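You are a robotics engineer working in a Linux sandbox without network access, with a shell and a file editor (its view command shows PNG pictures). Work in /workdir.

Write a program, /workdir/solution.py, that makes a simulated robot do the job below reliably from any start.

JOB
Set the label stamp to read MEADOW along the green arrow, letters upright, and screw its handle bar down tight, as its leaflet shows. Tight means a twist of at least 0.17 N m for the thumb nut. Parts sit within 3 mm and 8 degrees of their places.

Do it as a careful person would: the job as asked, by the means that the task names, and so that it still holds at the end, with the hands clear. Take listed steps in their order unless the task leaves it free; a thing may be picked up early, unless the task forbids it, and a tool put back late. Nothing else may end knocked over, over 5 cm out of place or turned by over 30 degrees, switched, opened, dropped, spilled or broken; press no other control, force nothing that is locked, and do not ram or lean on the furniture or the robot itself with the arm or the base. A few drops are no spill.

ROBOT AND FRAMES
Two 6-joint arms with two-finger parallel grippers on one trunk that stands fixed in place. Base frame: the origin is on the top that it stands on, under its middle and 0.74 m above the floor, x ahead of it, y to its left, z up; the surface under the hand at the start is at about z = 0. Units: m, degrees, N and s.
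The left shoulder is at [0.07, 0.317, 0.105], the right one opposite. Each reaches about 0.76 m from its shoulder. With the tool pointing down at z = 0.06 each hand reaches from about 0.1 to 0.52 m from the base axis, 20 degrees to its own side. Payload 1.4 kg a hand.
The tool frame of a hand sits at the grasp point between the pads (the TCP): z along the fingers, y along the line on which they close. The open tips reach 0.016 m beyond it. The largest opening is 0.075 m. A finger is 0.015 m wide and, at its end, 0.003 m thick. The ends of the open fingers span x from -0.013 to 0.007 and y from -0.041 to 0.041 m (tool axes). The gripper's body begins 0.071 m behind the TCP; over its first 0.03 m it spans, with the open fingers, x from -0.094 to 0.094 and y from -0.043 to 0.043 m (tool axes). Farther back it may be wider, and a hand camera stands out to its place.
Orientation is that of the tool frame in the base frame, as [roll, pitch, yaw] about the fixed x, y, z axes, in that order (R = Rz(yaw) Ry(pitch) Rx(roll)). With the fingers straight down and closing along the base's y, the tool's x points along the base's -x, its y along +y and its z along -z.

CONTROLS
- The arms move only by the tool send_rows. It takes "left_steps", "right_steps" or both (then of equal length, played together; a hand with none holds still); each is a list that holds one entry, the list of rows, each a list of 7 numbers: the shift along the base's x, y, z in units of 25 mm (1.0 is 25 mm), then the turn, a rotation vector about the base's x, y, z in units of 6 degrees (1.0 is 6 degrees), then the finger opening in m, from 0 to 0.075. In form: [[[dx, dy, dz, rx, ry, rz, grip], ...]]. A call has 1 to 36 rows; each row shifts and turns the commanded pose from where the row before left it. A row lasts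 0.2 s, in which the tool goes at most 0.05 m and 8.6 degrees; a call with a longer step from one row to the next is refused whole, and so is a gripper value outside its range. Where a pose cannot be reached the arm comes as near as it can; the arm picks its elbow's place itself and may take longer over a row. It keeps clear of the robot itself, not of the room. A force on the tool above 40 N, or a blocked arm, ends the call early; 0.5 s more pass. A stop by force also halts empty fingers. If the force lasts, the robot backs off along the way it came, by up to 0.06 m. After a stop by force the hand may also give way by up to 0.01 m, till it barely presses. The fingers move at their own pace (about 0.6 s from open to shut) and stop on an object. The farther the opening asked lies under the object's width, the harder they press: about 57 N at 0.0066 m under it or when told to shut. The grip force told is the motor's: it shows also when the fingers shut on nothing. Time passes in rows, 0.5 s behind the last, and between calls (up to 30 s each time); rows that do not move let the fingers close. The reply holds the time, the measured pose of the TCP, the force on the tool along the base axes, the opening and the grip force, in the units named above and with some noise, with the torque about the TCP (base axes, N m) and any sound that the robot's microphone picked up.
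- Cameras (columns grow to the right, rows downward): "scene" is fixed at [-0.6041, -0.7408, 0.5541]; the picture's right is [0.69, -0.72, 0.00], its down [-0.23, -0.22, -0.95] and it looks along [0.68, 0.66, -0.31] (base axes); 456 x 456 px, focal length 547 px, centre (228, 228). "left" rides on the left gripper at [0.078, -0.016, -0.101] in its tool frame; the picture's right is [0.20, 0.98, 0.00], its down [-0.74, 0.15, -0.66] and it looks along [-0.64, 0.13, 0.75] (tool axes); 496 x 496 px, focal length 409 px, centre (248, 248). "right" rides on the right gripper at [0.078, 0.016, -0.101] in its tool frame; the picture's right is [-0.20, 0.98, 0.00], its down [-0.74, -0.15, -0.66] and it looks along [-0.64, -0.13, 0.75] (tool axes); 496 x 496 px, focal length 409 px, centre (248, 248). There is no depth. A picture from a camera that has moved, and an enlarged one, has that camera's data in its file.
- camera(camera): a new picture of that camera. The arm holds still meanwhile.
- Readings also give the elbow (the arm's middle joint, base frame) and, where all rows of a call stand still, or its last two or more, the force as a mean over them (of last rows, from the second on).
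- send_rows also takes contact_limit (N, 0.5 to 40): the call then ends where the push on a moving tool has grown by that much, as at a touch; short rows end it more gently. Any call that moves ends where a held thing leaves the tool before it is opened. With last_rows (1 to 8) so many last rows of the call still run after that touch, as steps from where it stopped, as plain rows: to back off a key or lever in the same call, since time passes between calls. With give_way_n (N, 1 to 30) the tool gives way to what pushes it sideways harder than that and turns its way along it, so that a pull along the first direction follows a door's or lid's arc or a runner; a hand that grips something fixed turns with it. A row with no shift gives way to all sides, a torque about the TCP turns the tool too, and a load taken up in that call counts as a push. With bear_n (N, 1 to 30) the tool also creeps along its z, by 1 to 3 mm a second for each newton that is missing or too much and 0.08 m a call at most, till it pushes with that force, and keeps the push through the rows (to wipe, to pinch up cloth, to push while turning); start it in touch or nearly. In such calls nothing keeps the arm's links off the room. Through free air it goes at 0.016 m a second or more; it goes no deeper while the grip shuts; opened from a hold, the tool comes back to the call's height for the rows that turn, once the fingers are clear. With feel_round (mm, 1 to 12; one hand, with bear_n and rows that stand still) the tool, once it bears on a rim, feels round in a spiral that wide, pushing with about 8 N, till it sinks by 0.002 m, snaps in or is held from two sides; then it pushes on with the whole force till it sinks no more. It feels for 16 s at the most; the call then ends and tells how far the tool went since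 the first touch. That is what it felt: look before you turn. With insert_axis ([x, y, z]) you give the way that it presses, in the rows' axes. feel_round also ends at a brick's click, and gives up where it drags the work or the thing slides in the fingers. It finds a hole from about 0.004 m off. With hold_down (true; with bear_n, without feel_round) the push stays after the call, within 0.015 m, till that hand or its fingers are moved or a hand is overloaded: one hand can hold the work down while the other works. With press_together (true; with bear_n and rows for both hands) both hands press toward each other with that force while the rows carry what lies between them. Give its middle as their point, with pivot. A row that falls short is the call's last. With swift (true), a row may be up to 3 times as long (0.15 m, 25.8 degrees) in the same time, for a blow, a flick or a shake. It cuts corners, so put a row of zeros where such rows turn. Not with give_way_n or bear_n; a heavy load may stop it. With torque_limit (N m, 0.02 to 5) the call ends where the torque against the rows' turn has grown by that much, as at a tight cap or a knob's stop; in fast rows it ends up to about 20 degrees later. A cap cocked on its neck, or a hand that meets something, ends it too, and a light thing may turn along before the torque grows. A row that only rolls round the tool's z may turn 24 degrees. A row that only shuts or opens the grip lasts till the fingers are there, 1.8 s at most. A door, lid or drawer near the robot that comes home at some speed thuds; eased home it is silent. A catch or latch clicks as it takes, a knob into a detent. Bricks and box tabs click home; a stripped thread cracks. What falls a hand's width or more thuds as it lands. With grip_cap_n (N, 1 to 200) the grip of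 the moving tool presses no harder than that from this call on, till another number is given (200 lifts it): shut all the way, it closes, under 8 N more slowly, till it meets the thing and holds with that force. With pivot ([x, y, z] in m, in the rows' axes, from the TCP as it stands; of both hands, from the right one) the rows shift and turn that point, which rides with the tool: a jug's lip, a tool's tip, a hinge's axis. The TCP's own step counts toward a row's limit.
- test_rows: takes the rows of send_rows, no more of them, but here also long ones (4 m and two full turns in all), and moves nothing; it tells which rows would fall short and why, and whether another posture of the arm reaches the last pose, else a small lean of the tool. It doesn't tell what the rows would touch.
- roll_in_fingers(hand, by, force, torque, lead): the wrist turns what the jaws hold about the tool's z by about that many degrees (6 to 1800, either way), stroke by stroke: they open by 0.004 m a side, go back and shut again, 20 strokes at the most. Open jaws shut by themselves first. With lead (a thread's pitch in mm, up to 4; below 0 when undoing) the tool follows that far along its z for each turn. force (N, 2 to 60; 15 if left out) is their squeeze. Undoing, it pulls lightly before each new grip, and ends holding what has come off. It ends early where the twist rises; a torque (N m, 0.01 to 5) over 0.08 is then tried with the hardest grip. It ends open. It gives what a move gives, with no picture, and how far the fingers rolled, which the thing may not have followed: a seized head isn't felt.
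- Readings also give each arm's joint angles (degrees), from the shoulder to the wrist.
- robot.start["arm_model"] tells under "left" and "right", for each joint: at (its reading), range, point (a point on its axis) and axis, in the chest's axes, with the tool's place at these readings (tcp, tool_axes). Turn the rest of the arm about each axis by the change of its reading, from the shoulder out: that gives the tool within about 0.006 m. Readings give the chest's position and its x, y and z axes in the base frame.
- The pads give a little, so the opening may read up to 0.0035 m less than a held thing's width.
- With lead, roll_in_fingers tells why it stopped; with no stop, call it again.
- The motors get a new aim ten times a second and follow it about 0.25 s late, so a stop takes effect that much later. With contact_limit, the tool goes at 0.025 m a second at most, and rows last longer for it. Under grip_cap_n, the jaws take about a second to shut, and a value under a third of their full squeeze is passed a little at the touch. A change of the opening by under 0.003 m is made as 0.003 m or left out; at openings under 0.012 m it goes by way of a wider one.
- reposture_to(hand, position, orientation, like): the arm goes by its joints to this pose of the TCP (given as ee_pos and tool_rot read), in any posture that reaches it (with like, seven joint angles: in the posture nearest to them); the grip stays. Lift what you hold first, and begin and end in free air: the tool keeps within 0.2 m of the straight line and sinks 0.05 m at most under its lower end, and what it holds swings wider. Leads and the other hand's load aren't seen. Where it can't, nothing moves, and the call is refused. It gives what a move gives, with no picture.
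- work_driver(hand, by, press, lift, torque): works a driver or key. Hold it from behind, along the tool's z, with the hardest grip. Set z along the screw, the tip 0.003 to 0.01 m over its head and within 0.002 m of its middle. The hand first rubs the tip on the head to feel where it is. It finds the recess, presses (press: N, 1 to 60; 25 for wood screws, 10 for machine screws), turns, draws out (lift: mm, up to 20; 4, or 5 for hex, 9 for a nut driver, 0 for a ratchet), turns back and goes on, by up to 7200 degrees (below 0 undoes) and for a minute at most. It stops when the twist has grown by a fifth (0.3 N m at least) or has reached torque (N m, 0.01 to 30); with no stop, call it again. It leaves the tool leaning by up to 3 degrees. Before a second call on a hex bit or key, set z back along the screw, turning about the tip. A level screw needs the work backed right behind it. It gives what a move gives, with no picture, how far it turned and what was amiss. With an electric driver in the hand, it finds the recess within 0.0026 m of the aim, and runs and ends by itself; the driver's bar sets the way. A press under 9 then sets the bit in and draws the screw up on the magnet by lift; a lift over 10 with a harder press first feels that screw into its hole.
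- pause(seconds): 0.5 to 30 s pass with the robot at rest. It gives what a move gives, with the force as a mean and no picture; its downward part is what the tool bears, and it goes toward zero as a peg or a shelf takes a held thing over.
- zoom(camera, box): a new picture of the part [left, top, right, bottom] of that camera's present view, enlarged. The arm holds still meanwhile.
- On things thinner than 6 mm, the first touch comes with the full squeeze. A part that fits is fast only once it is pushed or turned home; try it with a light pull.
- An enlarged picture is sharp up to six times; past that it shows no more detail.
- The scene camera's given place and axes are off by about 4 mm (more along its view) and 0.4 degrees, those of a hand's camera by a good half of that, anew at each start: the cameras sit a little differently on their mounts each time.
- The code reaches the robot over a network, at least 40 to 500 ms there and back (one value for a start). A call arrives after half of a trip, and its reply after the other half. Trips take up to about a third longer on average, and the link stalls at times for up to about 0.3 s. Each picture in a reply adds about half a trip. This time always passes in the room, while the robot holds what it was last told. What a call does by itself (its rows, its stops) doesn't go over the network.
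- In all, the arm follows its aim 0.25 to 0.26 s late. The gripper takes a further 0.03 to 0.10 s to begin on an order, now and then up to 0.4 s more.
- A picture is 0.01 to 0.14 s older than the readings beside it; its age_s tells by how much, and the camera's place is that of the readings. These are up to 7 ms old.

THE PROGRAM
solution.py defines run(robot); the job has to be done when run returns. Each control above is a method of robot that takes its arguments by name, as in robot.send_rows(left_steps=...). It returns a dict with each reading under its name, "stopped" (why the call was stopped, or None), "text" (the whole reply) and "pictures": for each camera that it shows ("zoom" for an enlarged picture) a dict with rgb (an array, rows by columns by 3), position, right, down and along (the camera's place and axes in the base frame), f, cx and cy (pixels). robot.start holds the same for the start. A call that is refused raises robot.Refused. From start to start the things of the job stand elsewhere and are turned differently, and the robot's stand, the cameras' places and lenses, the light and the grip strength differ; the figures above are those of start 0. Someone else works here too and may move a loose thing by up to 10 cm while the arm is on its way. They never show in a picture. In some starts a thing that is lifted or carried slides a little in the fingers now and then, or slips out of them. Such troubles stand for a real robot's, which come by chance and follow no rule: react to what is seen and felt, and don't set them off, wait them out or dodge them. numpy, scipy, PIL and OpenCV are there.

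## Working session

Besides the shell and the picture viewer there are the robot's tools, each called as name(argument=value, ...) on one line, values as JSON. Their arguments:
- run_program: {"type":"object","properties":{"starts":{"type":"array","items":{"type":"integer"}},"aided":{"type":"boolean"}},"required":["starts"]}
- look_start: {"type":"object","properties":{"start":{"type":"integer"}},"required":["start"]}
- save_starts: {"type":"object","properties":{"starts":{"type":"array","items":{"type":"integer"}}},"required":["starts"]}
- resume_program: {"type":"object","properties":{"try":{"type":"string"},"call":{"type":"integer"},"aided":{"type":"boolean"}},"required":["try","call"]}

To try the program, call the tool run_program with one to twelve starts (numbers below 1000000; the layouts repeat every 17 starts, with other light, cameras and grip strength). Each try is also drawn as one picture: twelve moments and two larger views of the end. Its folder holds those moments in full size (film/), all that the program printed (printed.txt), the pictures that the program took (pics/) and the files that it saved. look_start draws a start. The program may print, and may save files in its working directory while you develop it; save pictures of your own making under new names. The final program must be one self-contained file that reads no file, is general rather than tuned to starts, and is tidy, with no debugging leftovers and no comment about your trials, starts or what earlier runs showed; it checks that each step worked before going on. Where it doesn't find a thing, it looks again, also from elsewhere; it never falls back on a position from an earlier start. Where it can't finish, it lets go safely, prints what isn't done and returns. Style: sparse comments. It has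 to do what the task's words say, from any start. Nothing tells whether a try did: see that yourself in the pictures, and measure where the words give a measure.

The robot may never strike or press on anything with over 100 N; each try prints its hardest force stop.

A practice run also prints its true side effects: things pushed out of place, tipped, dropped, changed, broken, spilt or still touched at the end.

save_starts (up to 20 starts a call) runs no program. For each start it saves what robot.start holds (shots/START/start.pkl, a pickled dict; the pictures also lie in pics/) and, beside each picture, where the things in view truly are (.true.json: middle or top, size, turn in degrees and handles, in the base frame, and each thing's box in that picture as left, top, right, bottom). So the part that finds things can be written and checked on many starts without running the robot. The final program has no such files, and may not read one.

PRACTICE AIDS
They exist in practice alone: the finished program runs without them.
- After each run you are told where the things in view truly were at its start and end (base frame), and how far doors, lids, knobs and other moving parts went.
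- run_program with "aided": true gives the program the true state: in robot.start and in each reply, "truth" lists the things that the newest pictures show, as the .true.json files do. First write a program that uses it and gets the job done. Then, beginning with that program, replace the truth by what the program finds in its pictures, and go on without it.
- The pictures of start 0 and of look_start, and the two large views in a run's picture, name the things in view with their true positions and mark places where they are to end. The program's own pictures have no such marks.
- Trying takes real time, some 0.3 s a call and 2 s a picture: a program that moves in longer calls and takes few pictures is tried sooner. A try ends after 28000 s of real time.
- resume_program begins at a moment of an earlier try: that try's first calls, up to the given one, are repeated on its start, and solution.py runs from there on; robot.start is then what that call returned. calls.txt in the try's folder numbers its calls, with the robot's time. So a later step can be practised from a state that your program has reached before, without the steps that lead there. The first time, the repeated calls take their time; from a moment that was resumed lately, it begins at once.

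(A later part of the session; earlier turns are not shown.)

```bash
cd /workdir && cat src/2_models.py src/3_arm.py
```

```text
# ---------------------------------------------------------------- the parts, in mm

WORD = "MEADOW"
PLATE_TOP, POCKET_PITCH, STUD_X, COLLAR_TOP, STUD_TOP = 28.0, 22.0, 85.0, 17.3, 43.25
SHANK, BLOCK_TOP, BAR_THICK, NUT_TOP = 17.05, 34.0, 12.0, 14.0
TIP = 16 * MM * EZ

# A hue is a complex number: red against blue, and green against both; 0 is grey.
HUES = {"M": 0.81 - 0.37j, "E": 0.9 + 0.42j, "A": -0.77 + 0.01j, "D": 0.92 + 0.1j, "O": -0.06 + 0.55j,
        "W": -0.23 - 0.43j, "brass": 1.12 + 0.4j, "wood": 0.3 + 0.045j, "table": 0.165j}

# Moves that leave a thing looking much the same.
TWINS = {"block": [pose(rz(a)) for a in range(0, 360, 90)], "nut": [shift(), about(9.15 * MM * EZ, rx(180))],
         "frame": [pose(rz(a), k * POCKET_PITCH * MM * EX) for a in (0, 180) for k in (-1, 0, 1)],
         "bar": [shift()], "holder": [shift()]}

# How much smaller a letter is on the front face, and its outlines on the top face with the ink to their left.
GLYPHS = {
    "M": (0.94, [[-6.1, -3.5, -3.75, -3.5, -3.9, 5.85, -1.05, -3.5, 0.9, -3.5, 3.75, 5.8, 3.6, -3.5, 5.95, -3.5,
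                  5.95, 8.35, 2.55, 8.35, -0.05, -0.15, -2.7, 8.35, -6.1, 8.35]]),
    "E": (0.79, [[-5.45, -4.55, 5.95, -4.55, 5.95, -2.45, -2.6, -2.45, -2.6, 1.5, 4.95, 1.5, 4.95, 3.6, -2.6, 3.6,
                  -2.6, 7.35, 5.55, 7.35, 5.55, 9.5, -5.45, 9.5]]),
    "A": (0.85, [[-6.85, -4.4, -3.9, -4.4, -2.65, -0.9, 2.45, -0.9, 3.65, -4.4, 6.6, -4.4, 1.6, 9.3, -1.85, 9.3],
                 [-2.0, 1.3, -0.1, 6.9, 1.75, 1.3]]),
    "D": (0.84, [[-5.95, -4.4, 0.55, -4.4, 3.3, -3.65, 5.6, -1.2, 6.45, 2.55, 5.6, 6.3, 3.2, 8.6, 0.05, 9.35, -5.95, 9.3],
                 [-3.0, -2.1, -3.0, 7.05, 0.25, 7.0, 2.55, 5.8, 3.5, 2.55, 2.5, -0.85, 0.4, -2.1]]),
    "O": (0.87, [[6.45, 2.35, 6.05, 5.05, 4.75, 7.25, 2.6, 8.6, 0, 9.0, -2.7, 8.6, -4.85, 7.3, -6.15, 5.1, -6.5, 2.35,
                  -6.05, -0.35, -4.75, -2.5, -2.6, -3.8, 0, -4.15, 2.55, -3.75, 4.65, -2.45, 6.0, -0.3],
                 [3.65, 2.4, 3.2, 0, 1.95, -1.5, 0, -2.0, -2.0, -1.5, -3.3, 0, -3.75, 2.4, -3.35, 4.8, -2.05, 6.35,
                  0, 6.85, 2.0, 6.35, 3.25, 4.75]]),
    "W": (0.95, [[-4.5, -2.75, -1.85, -2.75, -0.05, 5.2, 1.7, -2.75, 4.4, -2.75, 7.1, 7.65, 4.75, 7.65, 3.05, -0.5,
                  1.3, 7.65, -1.3, 7.65, -3.1, -0.5, -4.85, 7.65, -7.2, 7.65]]),
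}


def block_shape(letter):
    s = Shape(Solid(corners((-8.07, 8.07), (-8.07, 8.07), (3, SHANK)), rect(-6.8, 6.8, -6.8, 6.8, 0)))
    s.box(10, 12, SHANK, BLOCK_TOP, 0.75, 2)
    s.loop(rect(-8.07, 8.07, -8.07, 8.07, 3), 2, weight=0.5)
    for x, y, _ in rect(-8.07, 8.07, -8.07, 8.07, 0):
        s.line((x, y, 3), (x, y, SHANK), 2)
    ink, bold = (-BRIGHT, -0.07) if letter == "E" else (BRIGHT, 0.07)
    smaller, outlines = GLYPHS[letter]
    for outline in outlines:
        u, v = np.reshape(outline, (-1, 2)).T
        s.loop(np.c_[u, v, 0 * u + BLOCK_TOP], 2, colour=ink, facing=EZ)
        s.loop(np.c_[u * smaller - 0.1, 0 * u - 12, 25.2 + (v - 2.35) * smaller], 2, colour=ink, facing=-EY)
    s.loop(rect(-6.88 - bold, 6.88 + bold, -9.22 - bold, -7.22 + bold, BLOCK_TOP), 1.2, colour=ink, facing=EZ)
    return s


def nut_shape():
    s = Shape(Solid(ring(12.1, 4.3, n=32), ring(12.1, NUT_TOP, n=32)), Solid(ring(7.55, 0, n=32), ring(7.55, 4.3, n=32)))
    s.circle(12, NUT_TOP, n=48)
    s.circle(12.25, 4.35, n=48, weight=0.6)
    s.circle(7.55, 0, n=24)
    s.circle(3.3, NUT_TOP, n=24, facing=EZ)
    s.circle(3.3, 0, n=24, facing=-EZ)
    s.line((0, 0, 4.3), (0, 0, NUT_TOP), 1.5, radius=12.3, weight=0.6)
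    s.line((0, 0, 0), (0, 0, 4.3), 1.5, radius=7.55)
    return s


def bar_shape():
    s = Shape(Solid(corners((-100, 100), (-14, 14), (0, BAR_THICK))), Solid(ring(10.8, BAR_THICK), ring(8, 34)),
              Solid(ring(9, 34, n=24), ring(14.8, 42, n=24), ring(14.8, 56, n=24), ring(8, 63.8, n=24)))
    s.loop(rect(-100, 100, -13.97, 13.97, BAR_THICK - 0.15), 4, facing=EZ)
    s.loop(rect(-100, 100, -13.97, 13.97, 0.2), 4)
    for x, y, _ in rect(-100, 100, -13.97, 13.97, 0):
        s.line((x, y, 0), (x, y, BAR_THICK), 3)
    for x in (-STUD_X, STUD_X):
        s.circle(4.75, BAR_THICK - 0.1, x, 16, weight=0.5, facing=EZ)
        s.circle(3.5, BAR_THICK - 1.2, x, 16, colour=-BRIGHT, facing=EZ)
    s.circle(10.85, BAR_THICK, n=24)
    s.line((0, 0, 43), (0, 0, 55), 2, radius=14.8)
    s.line((0, 0, 23), (0, 0, 29), 2, radius=8.3)
    return s


def frame_shape():
    studs = [Solid(ring(r, 0, x), ring(r, z, x)) for x in (-STUD_X, STUD_X) for r, z in ((7, COLLAR_TOP), (3, STUD_TOP))]
    s = Shape(Solid(corners((-112, 112), (-34, 34), (-PLATE_TOP, -2))),
              Solid(corners((-132, 132), (-12, 12), (-PLATE_TOP, -20))), *studs)
    s.loop(rect(-100, 100, -22.1, 22.1, 0), 4, colour=BRIGHT, facing=EZ)
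    for i in range(len(WORD)):
        x = (i - 2.5) * POCKET_PITCH
        inner, outer = rect(x - 8.27, x + 8.27, -8.27, 8.27, -1.33), rect(x - 9.5, x + 9.5, -9.5, 9.5, 0)
        for k in range(4):
            a, b = inner[k - 1], inner[k]
            chamfer = (np.cross(EZ, b - a) / norm(b - a) + 0.6 * EZ) / 1.17
            s.line(a, b, 3, trim=2, colour=-BRIGHT, weight=0.4 if k % 2 else 1.0, facing=chamfer)
            s.line(outer[k - 1], outer[k], 4, trim=2, weight=0.3 if k % 2 else 0.6, facing=EZ)
    s.loop([(56.05, -21.15, 0), (65.1, -16.75, 0), (56.05, -12.35, 0)], 1.5, colour=GREEN, facing=EZ)
    s.line((-64, -17.73, 0), (54, -17.73, 0), 5, colour=GREEN, facing=EZ)
    s.line((54, -15.71, 0), (-64, -15.71, 0), 5, colour=GREEN, facing=EZ)
    for x in (-STUD_X, STUD_X):
        s.line((x, 0, 0), (x, 0, COLLAR_TOP), 3, radius=7)
        s.line((x, 0, COLLAR_TOP), (x, 0, STUD_TOP - 1), 3, radius=3)
        s.circle(7, COLLAR_TOP, x, 20, weight=0.5)
        s.circle(7, 0, x, 20, weight=0.5)
        s.circle(2, STUD_TOP, x, 8, weight=0.5)
    return s


def holder_shape():
    s = Shape(Solid(corners((-78, 78), (-58, 58), (0, 18))))
    s.loop(rect(-78, 78, -58, 58, 18), 5, facing=EZ)
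    s.loop(rect(-78, 78, -58, 58, 0), 5)
    return s


def leaflet_shape():
    """The origin lies in the middle of the sheet's foot; it leans back along y."""
    return Shape(*[Solid(corners((-212, 212), (y, 193), (0, 2 * y + 15))) for y in range(0, 132, 8)])


def fingers_shape(opening):
    s = Shape()
    profile = ((2.15, 15), (4.94, 0), (6.51, -10), (10.32, -20), (18.81, -40))
    for side in (-1, 1):
        y = opening / MM / 2
        for (y0, z0), (y1, z1) in zip(profile, profile[1:]):
            s.line((7.29, side * (y + y0), z0), (7.29, side * (y + y1), z1), 1.5, trim=0.3)
        s.line((-5.7, side * (y - 0.58), 13), (-35.45, side * (y + 0.91), -20), 1.5)
        s.line((5, side * y, 16), (-3, side * y, 16), 1.5)
        s.line((6.29, side * (y + 0.6), 16), (6.29, side * (y + 2), 16), 0.3, trim=0, weight=2)
    return s


def gripper_solids(opening):
    y = opening / MM / 2
    finger = np.r_[corners((-5, 7.3), (y, y + 2), (16,)), corners((-94, 7.3), (y, y + 25), (-62,))]
    return [Solid(finger), Solid(finger * [1, -1, 1]), Solid(corners((-94, 12), (-60, 60), (-95, -62)))]


def gripper_points(opening, camera):
    """Points on the fingers and points on the rest of the hand, in the tool's frame."""
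    y, fingers = opening / MM / 2, []
    for z in (16, 10, 4, -4, -14, -26, -40, -55):
        thick = np.interp(-z, (-16, 10, 55), (2, 6.5, 23))
        back = np.interp(-z, (-16, 0, 62), (-6, -20, -90))
        for x in np.linspace(back, 7.3, int((7.3 - back) / 10) + 2):
            fingers += [(x, side * (y + t), z) for side in (-1, 1) for t in (0, thick)]
    half = max(43, y + 23)
    body = np.r_[corners(np.linspace(-94, 10, 6), np.linspace(-half, half, 6), (-62,)),
                 corners((-94, -42, 10), (-half, 0, half), (-95,)), ring(35, -140, -44, 8), ring(60, -200, -44, 12),
                 corners((-14, 14), (-14, 14), (-18, 8)) + camera / MM, np.linspace((10, 0, -105), camera / MM, 4)]
    return np.array(fingers) * MM, body * MM


# ---------------------------------------------------------------- what is known about arms and things

class Belief:
    """A Kalman filter over the errors of both arms and the poses of the things."""

    def __init__(self):
        self.x, self.P = np.zeros(0), np.zeros((0, 0))

    def add(self, sigma):
        part = slice(len(self.x), len(self.x) + len(sigma))
        self.x, self.P = np.pad(self.x, (0, len(sigma))), np.pad(self.P, (0, len(sigma)))
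        self.fade(part, 0, sigma)
        return part

    def fade(self, part, keep, sigma):
        self.x[part] *= keep
        self.P[part] *= keep
        self.P[:, part] *= keep
        self.P[part, part] += np.diag(np.square(sigma))

    def expect(self, arm, thing):
        """The thing's pose in the arm's camera, and how that depends on the state."""
        X = inv(arm.camera()) @ thing.pose
        H = np.zeros((6, len(self.x)))
        for i in np.r_[arm.part, thing.part, thing.carrier.part if thing.carrier else slice(0)]:
            self.x[i] += 1e-5
            H[:, i] = gap(X, inv(arm.camera()) @ thing.pose) / 1e-5
            self.x[i] -= 1e-5
        return X, H

    def surprise(self, arm, thing, seen, noise):
        X, H = self.expect(arm, thing)
        e = gap(X, seen)
        return e @ np.linalg.solve(H @ self.P @ H.T + noise, e)

    def update(self, arm, thing, seen, noise):
        before = self.x.copy()
        for _ in range(2):
            X, H = self.expect(arm, thing)
            K = np.linalg.solve(H @ self.P @ H.T + noise, H @ self.P).T
            self.x = before + K @ (gap(X, seen) + H @ (self.x - before))
        A = np.eye(len(self.x)) - K @ H
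        self.P = A @ self.P @ A.T + K @ noise @ K.T


class Thing:
    def __init__(self, belief, name, kind, shape, hue=0j):
        self.belief, self.name, self.kind, self.shape, self.hue = belief, name, kind, shape, hue
        self.part, self.home, self.last = belief.add(np.ones(6)), None, None
        self.carrier, self.shunned = None, 0
        self.points = np.vstack([solid.points for solid in shape.solids])
        self.middle = (self.points.min(0) + self.points.max(0)) / 2
        self.radius = norm(self.points - self.middle).max()
        self.bulk = np.vstack([self.points * [u, 1, 1] for u in np.linspace(1, 0, int(self.radius / 0.012) + 1)])

    @property
    def known(self):
        return self.carrier.known if self.carrier else self.home is not None

    @property
    def pose(self):
        d, X = self.belief.x[self.part], self.carrier.pose @ self.home if self.carrier else self.home
        return pose(rot(d[3:]) @ X[:3, :3], X[:3, 3] + d[:3])

    @property
    def seat(self):
        return inv(self.carrier.pose) @ self.pose

    @property
    def centre(self):
        return carry(self.pose, self.middle)

    def put(self, X, across, turn, height=0.2 * MM, tilt=0.1, carrier=None):
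        """Gives the thing a pose and its doubts; with a carrier, in the carrier's frame."""
        self.lose(self.last)
        self.home, self.carrier = X, carrier
        self.belief.fade(self.part, 0, [across, across, height, tilt * DEG, tilt * DEG, turn * DEG])
        if carrier:
            carrier.shape.riders[self.shape] = X

    def loosen(self, across, turn, height=0.0, tilt=0.0):
        self.belief.fade(self.part, 1, [across, across, height, tilt * DEG, tilt * DEG, turn * DEG])

    def lose(self, last):
        if self.carrier:
            del self.carrier.shape.riders[self.shape]
        self.last, self.home, self.carrier = last, None, None

    def rests(self):
        """The ways in which the thing can rest on the table, its middle over the origin; upright first."""
        turns = [rx(0), rx(90), rx(-90), ry(90), ry(-90), rx(180)][:{"block": 6, "nut": 6, "bar": 3}.get(self.kind, 1)]
        return [self.flat(pose(R, -R @ self.middle)) for R in turns]

    def flat(self, X):
        """The nearest pose in which the thing rests on the table."""
        k = np.abs(X[2, :3]).argmax()
        up = X[:3, k] * np.sign(X[2, k])
        lean = np.cross(up, EZ)
        X = about(carry(X, self.middle), rot(lean * np.arccos(min(up[2], 1)) / (norm(lean) + 1e-12))) @ X
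        return shift(z=-carry(X, self.points)[:, 2].min()) @ X


# ---------------------------------------------------------------- one arm with its hand and camera

class Arm:
    # Joint offsets, sag, play and passing errors in degrees; then the base's pose and the hand's turn.
    DOUBT = np.r_[1.0, 1.5, 1.5, 2.0, 2.0, 2.0, 0, 0.7, 0.7, 0.5, 0.5, 0, 0.15, 0.05, 0.05, 0.1, 0.1, 0.1,
                  [2 * MM] * 3, [0.2 * DEG] * 3, [0.25 * DEG] * 3, [0.15] * 6]
    WIDE = 0.075
    TUCKED = np.array([0, -25, 25, -5, 0, 0.0])

    def __init__(self, robot, hand, belief):
        self.robot, self.hand, self.belief = robot, hand, belief
        self.chain, self.part = Chain(robot.start, hand), belief.add(self.DOUBT)
        self.side = np.sign(self.chain.base[1])
        # How far each joint trails its aim when it moves up and when it moves down.
        self.lag = np.array([[0.42, 1.2, 0.85, 0.65, 0.85, 0.8], [-0.42, -1.45, -1.1, -0.65, -0.85, -0.8]])
        self.q, self.aim, self.slack, self.trim = None, None, np.zeros(6), np.zeros((2, 6))
        self.opening, self.load, self.grasp, self.hold, self.tuned = self.WIDE, None, None, None, False
        self.note(robot.start)
        self.view = View(robot.start["pictures"][hand])
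        self.mount = inv(self.chain.fk(self.q)) @ self.view.told

    def note(self, reply):
        R = Rotation.from_euler("xyz", reply[self.hand + "_tool_rot"], degrees=True).as_matrix()
        self.width, self.twist = reply[self.hand + "_grip_width"], reply[self.hand + "_wrist_torque"][2]
        self.posture = reply[self.hand + "_joint angles"]
        self.moved_to(self.chain.ik(pose(R, reply[self.hand + "_ee_pos"])))
        return reply

    def moved_to(self, q):
        if self.q is not None:
            self.slack = np.clip(self.slack + (q - self.q) / 0.3, -1, 1)
            keep = np.exp(-norm(q - self.q) / 30)
            passing = slice(self.part.stop - 6, self.part.stop)
            self.belief.fade(passing, keep, self.DOUBT[-6:] * np.sqrt(1 - keep ** 2))
        self.q = q

    def bend(self, q):
        x = self.belief.x[self.part]
        upper, fore, tool = np.moveaxis(np.cumsum(q[..., 1:4], -1), -1, 0) * DEG
        weight = np.stack([0 * tool, np.sin(upper) + 0.6 * np.cos(fore), np.cos(fore), np.sin(tool),
                           np.sin(q[..., 4] * DEG), 0 * tool], -1)
        return x[:6] + x[6:12] * weight + x[12:18] * self.slack + x[27:]

    def ends(self):
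        x = self.belief.x[self.part]
        return shift(*x[18:21]) @ about(self.chain.base, rot(x[21:24])), pose(rot(x[24:27]))

    def tool(self, q=None):
        """Where the tool truly is at these readings."""
        q = self.q if q is None else q
        base, hand = self.ends()
        return base @ self.chain.fk(q + self.bend(q)) @ hand

    def joints(self, T):
        base, hand = self.ends()
        q = self.chain.ik(inv(base) @ T @ inv(hand))
        return q - self.bend(q - self.bend(q))

    def camera(self):
        return self.tool() @ self.mount

    def see(self, box=None):
        if box is None:
            return View(self.robot.camera(camera=self.hand)["pictures"][self.hand])
        return View(self.robot.zoom(camera=self.hand, box=box)["pictures"]["zoom"])

    def find_mount(self):
        """Places the camera on the hand by the outline of the open fingers."""
        view, shape, told = self.see(), fingers_shape(self.width), inv(self.mount)
        X = pose(told[:3, :3], slide(view, shape, [told], 22)[0][1][:3, 3])
        fit = Fit([view], shape, X, told, np.diag([3 * MM] * 3 + [0.1 * DEG] * 3) ** 2, (10, 6, 4, 3, 2))
        if fit.share > 0.75:
            self.mount = inv(fit.X)
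        return fit.share > 0.75

    def take_aim(self):
        """Makes the commanded pose known again: a stop resets it, and it creeps over many rows."""
        aim = np.clip(self.q, self.chain.low + 1, self.chain.high - 1)
        T = self.chain.fk(aim)
        angles = Rotation.from_matrix(T[:3, :3]).as_euler("xyz", degrees=True).tolist()
        try:
            self.note(self.robot.reposture_to(hand=self.hand, position=T[:3, 3].tolist(), orientation=angles,
                                              like=self.posture))
            self.aim = aim
        except self.robot.Refused:
            self.aim = self.q if self.aim is None else self.aim

    def steps(self, aims):
        """The shift and turn from each aim to the next, in the units of a row."""
        if self.aim is None:
            self.take_aim()
        poses = [self.chain.fk(q) for q in (self.aim, *aims)]
        return [np.r_[(B - A)[:3, 3] / 0.025, unrot(B[:3, :3] @ A[:3, :3].T) / DEG / 6] for A, B in zip(poses, poses[1:])]

    def barred(self, path):
        """Which postures of this path the robot would stop short of, to keep clear of itself."""
        rows = [step.tolist() + [self.opening] for step in self.steps(path)]
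        short = re.search(r"fall short: row ([\d, ]+)", self.robot.test_rows(**{self.hand + "_steps": [rows]})["text"])
        return [int(n) - 1 for n in re.findall(r"\d+", short[1])] if short else []

    def cramped(self, T):
        """A cost for working at T: the more, the nearer the robot's body or other arm is; inf if it is in the way."""
        ways = [-EZ / 2, *(d / norm(d) for d in np.array([self.chain.base - T[:3, 3], -T[:3, 3]]) * [1, 1, 0])]
        down = [*self.rise(T, 0.05)[::-2], self.joints(T)]
        tucked = np.r_[down[0][0], self.TUCKED[1:5], down[0][5]]
        probes = [(0.0, q) for q in (*np.linspace(self.q, tucked, 5)[1:], *np.linspace(tucked, down[0], 4)[1:-1])]
        probes += [(np.inf, q) for q in down]
        for cost, distance in ((np.inf, 0.005), (12.0, 0.010), (4.0, 0.016)):
            near = self.joints(np.array([shift(*distance * way) @ T for way in ways]))
            probes += [(cost, q) for q in near[self.chain.margin(near) > 0]]
        return max((probes[i][0] for i in self.barred([q for _, q in probes])), default=0.0)

    def send(self, aims, **options):
        aims, rows = np.clip(aims, self.chain.low + 0.3, self.chain.high - 0.3), []
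        for step in self.steps(aims):
            n = int(max(norm(step[:3]) / 1.9, norm(step[3:]) / 1.4)) + 1
            rows += [(step / n).tolist() + [self.opening]] * n
        self.aim = aims[-1]
        return all(self.play(rows[i:i + 36], **options) for i in range(0, len(rows), 36))

    def play(self, rows, **options):
        """False if the rows ended at the torque limit that was asked for."""
        reply = self.note(self.robot.send_rows(**{self.hand + "_steps": [rows]}, **options))
        short = "out of reach" in reply["text"] and np.array(rows)[:, :6].any()
        stopped = reply["stopped"] or ("fell short" if short else "")
        if stopped:
            self.aim = None
            if "torque_limit" not in options or "torque" not in stopped:
                raise Setback(f"the {self.hand} arm {stopped}")
        return not stopped

    def ahead(self, path):
        """Aims that lead each joint along the path by its friction, and the way in which each last moves."""
        aims, at, way = [], self.q, np.zeros(6)
        for q in path:
            moves = np.abs(q - at) > 0.04
            way, at = np.where(moves, np.sign(q - at), way), np.where(moves, q, at)
            aims.append(at + (way > 0) * self.lag[0] + (way < 0) * self.lag[1])
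        return aims, way

    def follow(self, path, pace=0.04, press=False, **options):
        path = np.vstack([self.q, path])
        steps = [apart(self.chain.fk(a), self.chain.fk(b)) for a, b in zip(path, path[1:])]
        cost = np.c_[np.array(steps) / [pace, 200 * pace], np.abs(np.diff(path, axis=0)) / (200 * pace)].max(1)
        cost = np.r_[0, np.cumsum(cost + 1e-6)]
        t = np.linspace(0, 1, int(1.4 * cost[-1]) + 2)[1:]
        t = cost[-1] * (t - 0.4 * np.sin(2 * np.pi * t) / (2 * np.pi))
        aims, way = self.ahead(np.array([np.interp(t, cost, column) for column in path.T]).T)
        far = np.abs(path[-1] - self.q) > 1.0
        arrived = self.send(aims + [aims[-1]] * 2 + ([] if press else [path[-1]]), **options)
        if not press:
            short = np.clip(path[-1] - self.q, -0.5, 0.5)
            self.lag += 0.15 * short * far * np.array([way > 0, way < 0])
        return arrived

    def line(self, T, start=None):
        A = self.tool() if start is None else start
        turn, (length, angle) = unrot(T[:3, :3] @ A[:3, :3].T), apart(A, T)
        t = np.linspace(0, 1, int(max(length / 0.005, angle / 3)) + 2)[1:]
        path = self.joints(np.array([pose(rot(turn * u) @ A[:3, :3], A[:3, 3] + u * (T - A)[:3, 3]) for u in t]))
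        if self.chain.margin(path).min() < -1:
            raise Setback(f"the {self.hand} arm cannot reach")
        return path

    def rise(self, T, height):
        """A path up from T. It draws away from the arm's base if that is near, and leans out as far as the wrist needs."""
        out = (T[:3, 3] - self.chain.base) * [1, 1, 0]
        near, out = max(0.15 - norm(out), 0), out / norm(out)
        leans = np.array([about(T[:3, 3], rot(np.cross(out, EZ) * a * DEG)) @ T for a in np.arange(0, 50, 0.5)])
        path, ease = [], min(self.chain.ease(self.joints(T)), 2.5)
        for z in np.linspace(0, height, int(height / 0.008) + 2)[1:]:
            q = self.joints(shift(*z * EZ + out * np.clip(0.6 * z - 0.004, 0, near)) @ leans)
            margin = np.minimum(self.chain.margin(q), 2.5)
            if margin.max() < 0:
                break
            path.append(q[np.argmax(10 * margin + np.minimum(self.chain.ease(q), ease))])
        return path or [self.joints(T)]

    def miss(self, T, point, q):
        now = self.tool(q)
        return np.r_[carry(T, point) - carry(now, point), unrot(T[:3, :3] @ now[:3, :3].T)]

    def settle(self, T, point, within, above=0.0, tries=7):
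        """Fine moves till the point of the tool is on its place in T, or will be once the shoulder sinks by `above`.

        The shoulder and the elbow stick and jump, so they are only used for larger errors. True if nothing had to move.
        """
        for attempt in range(tries):
            e = self.miss(T, point, self.q)
            J = np.array([e - self.miss(T, point, self.q + d) for d in np.eye(6) * 0.1]).T / 0.1
            sink = e[2] / J[2, 1]
            coarse = abs(e[2] + above) > 2.5 * MM
            if above:
                e = self.miss(T, point, self.q + np.eye(6)[1] * sink)
            coarse |= norm(e[3:5]) > 2.2 * DEG
            if not coarse and norm(e[:2]) < within and abs(e[5]) < 0.5 * DEG + within / 0.1:
                return attempt == 0
            if coarse:
                dq = self.joints(T) - self.q + np.eye(6)[1] * above / J[2, 1]
            else:
                weight = np.array([1 / MM, 1 / MM, 0.2 / MM, 0.15 / DEG, 0.15 / DEG, 1 / DEG])
                A = np.vstack([J * weight[:, None], np.diag([0.1, 0.01 if above else 99, 99, 0.1, 0.1, 0.1])])
                dq = np.linalg.lstsq(A, np.r_[e * weight, np.zeros(6)], rcond=None)[0] * [1, 0, 0, 1, 1, 1]
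            if self.chain.margin(self.q + dq) < -1:
                raise Setback(f"the {self.hand} arm cannot reach")
            self.inch(dq)
        return False

    def inch(self, dq):
        """A short move. What a joint fell short by, or went too far, is added to its next one."""
        goal, way = self.q + dq, np.array([dq > 0.03, dq < -0.03])
        aim = goal + ((self.lag + self.trim) * way).sum(0)
        self.send([aim] * 3 + [goal + (self.lag + self.trim).mean(0)])
        short = goal - self.q
        stuck = np.abs(short) > 0.7 * np.abs(dq)
        self.trim = np.clip(self.trim + way * (0.6 * np.clip(short, -0.4, 0.4) + 0.04 * stuck * np.sign(dq)), -0.6, 0.6)

    def grip(self, opening, **options):
        self.opening = min(float(opening), self.WIDE)
        self.play([[0] * 6 + [self.opening]] * 2, **options)
```

```bash
cd /workdir && cat src/4_plan.py src/5_world.py
```

```text
# ---------------------------------------------------------------- grasps and room

class Grasps:
    """Tool poses in a part's frame, each with the part's width there and whether it can be set in place so."""

    def __init__(self, poses, width, final=True, cost=0.0, force=30):
        self.poses, self.force = np.array(poses), force
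        self.width, self.final, self.cost = (np.broadcast_to(v, len(poses)) for v in (width, final, cost))


def tool_pose(heading, lean, point, depth=0.0, aside=0.0):
    """The jaws close along a level axis, about which the tool leans; the fingertips reach `depth` past the point."""
    R = rz(heading) @ ry(-lean) @ DOWN
    return pose(R, point + R @ (np.array([aside, 0, depth]) - TIP))


def options(*ranges):
    return np.array(np.meshgrid(*ranges)).reshape(len(ranges), -1)


def block_grasps():
    heading, lean, aside = choices = options(range(0, 360, 90), range(-180, 180, 10), (-5, 0, 3))
    across = heading % 180 == 0
    final = across & (abs(lean - 10) <= 20) & (aside == 3 * ((heading == 180) & (lean < 20)))
    poses = [tool_pose(h, a, 25.5 * MM * EZ, 2 * MM * (s >= 0), s * MM) for h, a, s in choices.T]
    return Grasps(poses, np.where(across, 24 * MM, 20 * MM), final, aside ** 2 / 12)


def bar_grasps():
    heading, lean = choices = options(range(0, 360, 15), range(-130, 131, 10))
    askew = abs(heading % 180 - 90)
    poses = [tool_pose(h, a, 48 * MM * EZ, 9 * MM) for h, a in choices.T]
    return Grasps(poses, 29.6 * MM, (askew <= 30) & (abs(lean - 15) <= 15), askew / 12, 45)


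def nut_grasps():
    _, lean = choices = options(range(0, 360, 15), range(-180, 180, 10))
    poses = [tool_pose(h, a, 9 * MM * EZ, (5 - 2.5 * abs(np.sin(a * DEG))) * MM) for h, a in choices.T]
    return Grasps(poses, 24.6 * MM, abs(lean - 5) <= 5)


GRASPS = {"block": block_grasps(), "bar": bar_grasps(), "nut": nut_grasps()}
PLAY = 0.018


class Ground:
    """Heights of all that stands on the table, grown sideways by a few margins, and the way past the table's rim."""
    CELL, CORNER, SIZE = 0.002, np.array([-0.3, -0.9]), np.array([650, 900])

    def __init__(self, bodies, rim):
        height, outside = np.zeros(self.SIZE, np.float32), np.ones(self.SIZE, np.uint8)
        for P in sorted(bodies, key=lambda P: P[:, 2].max()):
            self.paint(height, P, float(P[:, 2].max()))
        self.grown = {m: cv2.dilate(height, cv2.getStructuringElement(cv2.MORPH_ELLIPSE, (m + 1, m + 1)))
                      for m in (2, 6, 10, 20)}
        self.paint(outside, rim, 0)
        self.outside = cv2.distanceTransform(outside, cv2.DIST_L2, 3) * self.CELL

    def paint(self, grid, P, value):
        outline = cv2.convexHull(np.int32((P[:, 1::-1] - self.CORNER[::-1]) / self.CELL * 16))
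        cv2.fillConvexPoly(grid, outline, value, shift=4)

    def under(self, T, points, grid):
        P = np.float32(points) @ np.float32(T[..., :3, :3]).swapaxes(-1, -2) + np.float32(T[..., None, :3, 3])
        cell = np.clip(np.int32((P[..., :2] - np.float32(self.CORNER)) / self.CELL + 0.5), 0, self.SIZE - 1)
        return P[..., 2], grid[cell[..., 0], cell[..., 1]]

    def room(self, T, points, margin):
        """For each pose in T, the least height of the points over the grown ground."""
        return np.subtract(*self.under(T, points, self.grown[margin])).min(-1)

    def overhang(self, T, points):
        """How far the points reach past the table as far as it was seen; a wall may stand there."""
        return self.under(T, points, self.outside)[1].max(-1)

    def hand_cost(self, T, opening, camera):
        fingers, body = gripper_points(opening, camera)
        overhang = self.overhang(T, body)
        fits = (self.room(T, fingers, 2) > 1 * MM) & (self.room(T, body, 6) > 4 * MM) & (overhang < 0.07)
        cost = 3.0 * (self.room(T, fingers, 6) < 1 * MM) + 4.0 * (self.room(T, body, 10) < 8 * MM)
        return np.where(fits, cost + 1.5 * (self.room(T, body, 20) < 15 * MM) + 1000 * overhang, np.inf)


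def grasp_costs(arms, grasps, poses, ground, lift, slant=0.2):
    """What each grasp costs with the part at each pose: an array by pose, arm and grasp; inf where it is impossible."""
    up = poses[:, 2, :3] @ grasps.poses[:, :3, 1:3].transpose(2, 1, 0)
    pairs = np.argwhere((np.abs(up[0]) < slant) & (up[1] < -0.5))
    costs = np.full((len(poses), len(arms), len(grasps.poses)), np.inf)
    for part in np.array_split(pairs, len(pairs) // 3000 + 1):
        i, k = part.T
        T = poses[i] @ grasps.poses[k]
        awkward = (np.arccos(np.clip(-T[:, 2, 2], -1, 1)) / DEG / 18) ** 2 + (T[:, 2, 1] / 0.15) ** 2 + grasps.cost[k]
        for a, arm in enumerate(arms):
            q, lifted = arm.joints(T), arm.joints(shift(z=lift) @ T)
            margin = np.minimum(arm.chain.margin(q), arm.chain.margin(lifted))
            stretch = np.maximum(q[:, 1] - 55, 0) / 15 + np.maximum(-arm.side * q[:, 0] - 62, 0) / 4
            stretch += 0.6 * np.maximum(2.5 - arm.chain.ease(lifted), 0)
            for width in np.unique(grasps.width):
                ok = (margin > 2.5) & (grasps.width[k] == width)
                room = ground.hand_cost(T[ok], width + PLAY, arm.mount[:3, 3])
                costs[i[ok], a, k[ok]] = room + awkward[ok] + 4 / margin[ok] + stretch[ok]
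    return costs


# ---------------------------------------------------------------- looking and moving among the things

class Bench:
    def __init__(self, robot):
        self.robot, self.belief = robot, Belief()
        self.arms = [Arm(robot, hand, self.belief) for hand in ("left", "right")]
        self.active = self.arms[1]
        self.frame = Thing(self.belief, "stamp frame", "frame", frame_shape())
        self.holder = Thing(self.belief, "letter holder", "holder", holder_shape())
        self.leaflet = Thing(self.belief, "leaflet", "leaflet", leaflet_shape())
        self.blocks = [Thing(self.belief, "letter " + c, "block", block_shape(c), HUES[c]) for c in WORD]
        self.bar = Thing(self.belief, "handle bar", "bar", bar_shape())
        self.nuts = [Thing(self.belief, f"thumb nut {i}", "nut", nut_shape(), HUES["brass"]) for i in (1, 2)]
        self.parts = [*self.blocks, self.bar, *self.nuts]
        self.things = [self.frame, self.holder, self.leaflet, *self.parts]
        self.rim = np.vstack([ring(0.27, 0) + arm.chain.base for arm in self.arms])

    def standing(self, *but):
        return [t for t in self.things if t.known and t not in but and all(t is not arm.load for arm in self.arms)]

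    def ground(self, *but):
        bodies = [carry(t.pose, solid.points) for t in self.standing(*but) for solid in t.shape.solids]
        rim = np.vstack([self.rim, *bodies])
        bodies += [ring(r, z) * MM for r, z in ((47, 45), (36, 85), (20, 600))]
        bodies += [ring(38, 400) * MM + arm.chain.base for arm in self.arms]
        if self.bar.carrier and not self.frame.known:
            bodies.append(ring(0.12, 0.1) + self.frame.last)
        return Ground(bodies, rim)

    def screen(self, arm, views, thing, centre):
        """Tells the views what may hide the thing."""
        camera, tool = inv(arm.camera()), inv(arm.mount)
        blockers = [(solid, tool, 1.5 * MM) for solid in gripper_solids(arm.width)]
        if arm.load and arm.load is not thing:
            blockers += [(solid, tool @ arm.hold, 1.5 * MM) for solid in arm.load.shape.solids]
        for other in self.standing(thing, self.leaflet):
            if norm(other.centre - centre) < other.radius + thing.radius + 0.06 and other.carrier is not thing:
                blockers += [(solid, camera @ other.pose, 0.7 * MM) for solid in other.shape.solids
                             if solid.outside(carry(inv(other.pose), centre)) or thing.radius > 0.05]
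        for view in views:
            view.blockers = blockers

    def close_up(self, arm, view, P, radius):
        """An enlarged picture of a ball round the point P in the camera."""
        half = np.clip(view.f * radius / P[2], 42, view.size.min() / 2)
        u, v = np.clip(view.project(P), half, view.size - half)
        return arm.see([int(u - half), int(v - half), int(u + half), int(v + half)])

    def sight(self, arm, thing, views, drift=0.0):
        """Finds the thing near where it is thought to be, and learns from it. It may have shifted by `drift`."""
        self.screen(arm, views, thing, thing.centre)
        X, H = self.belief.expect(arm, thing)
        loose = H[:, thing.part] * drift * np.array([1, 1, 0, 0, 0, 0.5 / thing.radius])
        spread = H @ self.belief.P @ H.T * 4 + loose @ loose.T + np.diag([0.5 * MM] * 3 + [0.3 * DEG] * 3) ** 2
        upright, middle = X[:3, :3] @ thing.pose[2, :3], carry(X, thing.middle)
        reach = 3 + 1.5 * np.sqrt(np.linalg.eigvalsh(spread[:3, :3])[-1]) * views[0].f / max(middle[2], 0.05)
        doubt, step = min(np.sqrt(spread[3:, 3:].trace()) / DEG, 30), 0.1 / thing.radius
        turns = np.arange(-(doubt // step), doubt // step + 1) * step * DEG
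        starts = slide(views[0], thing.shape, [about(middle, rot(upright * a)) @ X for a in turns], reach)
        fits = [Fit(views, thing.shape, Y, X, spread) for Y in [X] + [Y for _, Y in starts[:2]]]
        fit = max(fits, key=lambda fit: fit.share)
        if fit.share < 0.68 or fit.count < (30 if drift else 20):
            return False
        return self.learn(arm, thing, fit, 25 if drift else 60) or (drift > 0 and self.adopt(arm, thing, fit))

    def learn(self, arm, thing, fit, limit):
        """Takes the fit into the belief unless it is too far from what was expected."""
        noise = np.linalg.inv(fit.info + np.diag([1 / 0.05] * 3 + [1.0] * 3) ** 2)
        seen = nudge(fit.X, noise @ fit.pull)
        if self.belief.surprise(arm, thing, seen, noise) > limit:
            return False
        self.belief.update(arm, thing, seen, noise)
        arm.tuned = True
        return True

    def adopt(self, arm, thing, fit):
        """Gives the thing a new place: flat on the table if the fit allows, else on or against something."""
        X, last = arm.camera() @ fit.X, thing.centre if thing.known else thing.last
        thing.put(thing.flat(X), 0.03, 20)
        if self.learn(arm, thing, fit, 25) or (thing.kind == "nut" and self.sight(arm, thing, fit.views)):
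            return True
        thing.put(X, 0.02, 10, 0.02, 10)
        propped = self.ground(thing, self.leaflet).room(X, thing.points, 20)
        if thing in self.parts and last is not None and carry(X, thing.points)[:, 2].min() > -6 * MM and propped < 6 * MM:
            return self.learn(arm, thing, fit, 25)
        thing.lose(last)
        return False

    def check_hold(self, arm, sure=True):
        """Measures how the load sits in the fingers, and gives the pictures."""
        thing, views = arm.load, [arm.see()]
        self.check_grip(arm)
        X = inv(arm.mount) @ arm.hold
        if thing.kind != "bar":
            views.append(self.close_up(arm, views[0], carry(X, thing.middle), thing.radius + 0.016))
        self.screen(arm, views, thing, carry(arm.tool() @ arm.hold, thing.middle))
        across, spread = arm.hold[1, :3], np.zeros((6, 6))
        spread[:3, :3] = (5 * MM) ** 2 * (np.eye(3) - 0.97 * np.outer(across, across))
        spread[3:, 3:] = (3 * DEG) ** 2 * (np.eye(3) + 8 * np.outer(across, across))

        def worth(fit):
            distance, angle = apart(X, fit.X)
            return fit.share - 0.18 * (distance > 3 * MM or angle > 5) - 0.2 * (fit.count < 30)

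        fits = [Fit(views[-1:], thing.shape, X, X, spread, reaches) for reaches in ((3, 2, 2), (9, 6, 4, 3, 2, 2))]
        if max(fit.share for fit in fits) < 0.88:
            swings = [inv(arm.mount) @ about(TIP / 2, ry(a) @ rz(b)) @ arm.hold
                      for a in range(-40, 41, 5) for b in ((0, -4, 4, -8, 8) if thing.kind == "bar" else (0,))]
            starts = slide(views[-1], thing.shape, swings, 0.1 * views[-1].f)
            fits += [Fit(views[-1:], thing.shape, Y, Y, spread, (14, 9, 6, 4, 3, 2, 2)) for _, Y in starts[:5]]
        fit = max(fits, key=worth)
        if worth(fit) > 0.62:
            arm.hold = arm.mount @ fit.X
        elif sure:
            raise Setback(f"cannot see how the {thing.name} is held")
        return views

    def check_grip(self, arm):
        if arm.load and arm.width < 0.008:
            thing, arm.load = arm.load, None
            thing.lose(carry(arm.tool() @ arm.hold, thing.middle))
            raise Setback(f"the {thing.name} slipped out")

    def swept(self, arm):
        points = list(gripper_points(arm.width if arm.load else max(arm.width, arm.opening), arm.mount[:3, 3]))
        if arm.load:
            points.append(carry(arm.hold, arm.load.bulk))
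        return np.vstack(points)

    def travel(self, arm, T, pace=0.04):
        """Goes up, across and down to the tool pose T; with the arm drawn in on the way if need be."""
        arm.take_aim()
        ground, points, here = self.ground(), self.swept(arm), arm.tool()
        if arm.chain.margin(arm.joints(T)) < -1:
            raise Setback(f"the {arm.hand} arm cannot reach")
        doubtful = []
        for level in (0.11, 0.14, 0.17, 0.08, 0.05):
            up, down = (arm.rise(A, max(level - carry(A, points)[:, 2].min(), 0.001)) for A in (here, T))
            for tuck in (None, (0, -2, -5, 0), arm.TUCKED[1:5], (-15, -5, -5, 0)):
                stops = [up[-1], *([np.r_[q[0], tuck, q[5]] for q in (up[-1], down[-1])] if tuck is not None else ()), down[-1]]
                across = np.vstack([np.linspace(a, b, int(np.abs(b - a).max() / 2) + 2) for a, b in zip(stops, stops[1:])])
                poses = np.array([arm.tool(q) for q in across])
                room = np.minimum(ground.room(poses, points, 20), ground.room(poses, points, 2) - 0.01)
                overhang = ground.overhang(poses, points)
                fault = (max(min(0.008, room[0] - 0.002, room[-1] - 0.002) - room.min(), 0)
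                         + max(overhang.max() - overhang[[0, -1]].max() - 0.003, 0)
                         + max(min(level - 0.01, 0.1) - min(carry(A, points)[:, 2].min() for A in poses), 0))
                way = np.array([*up, *across, *down[::-1], arm.joints(T)])
                if fault or level < 0.1:
                    doubtful.append((fault + 0.004 * (level < 0.1), way))
                elif self.open_way(arm, way):
                    return arm.follow(way, pace)
        for fault, way in sorted(doubtful, key=lambda way: way[0]):
            if fault < 0.012 and self.open_way(arm, way):
                return arm.follow(way, pace / 2)
        raise Setback(f"no free way for the {arm.hand} arm")

    def open_way(self, arm, way):
        length = np.cumsum(np.r_[0, norm(np.diff(way, axis=0))])
        checks = way[np.searchsorted(length, np.linspace(0.03, 0.999, 30) * length[-1])]
        return not arm.barred(np.clip(arm.ahead(checks)[0], arm.chain.low + 0.3, arm.chain.high - 0.3))

    def park(self, arm):
        q = arm.TUCKED + [50 * arm.side, 0, 0, 0, 0, 0]
        if np.abs(arm.q - q).max() > 5:
            self.travel(arm, arm.tool(q))

    def use(self, arm):
        self.active = arm
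        for other in self.arms:
            if other is not arm:
                self.park(other)
```

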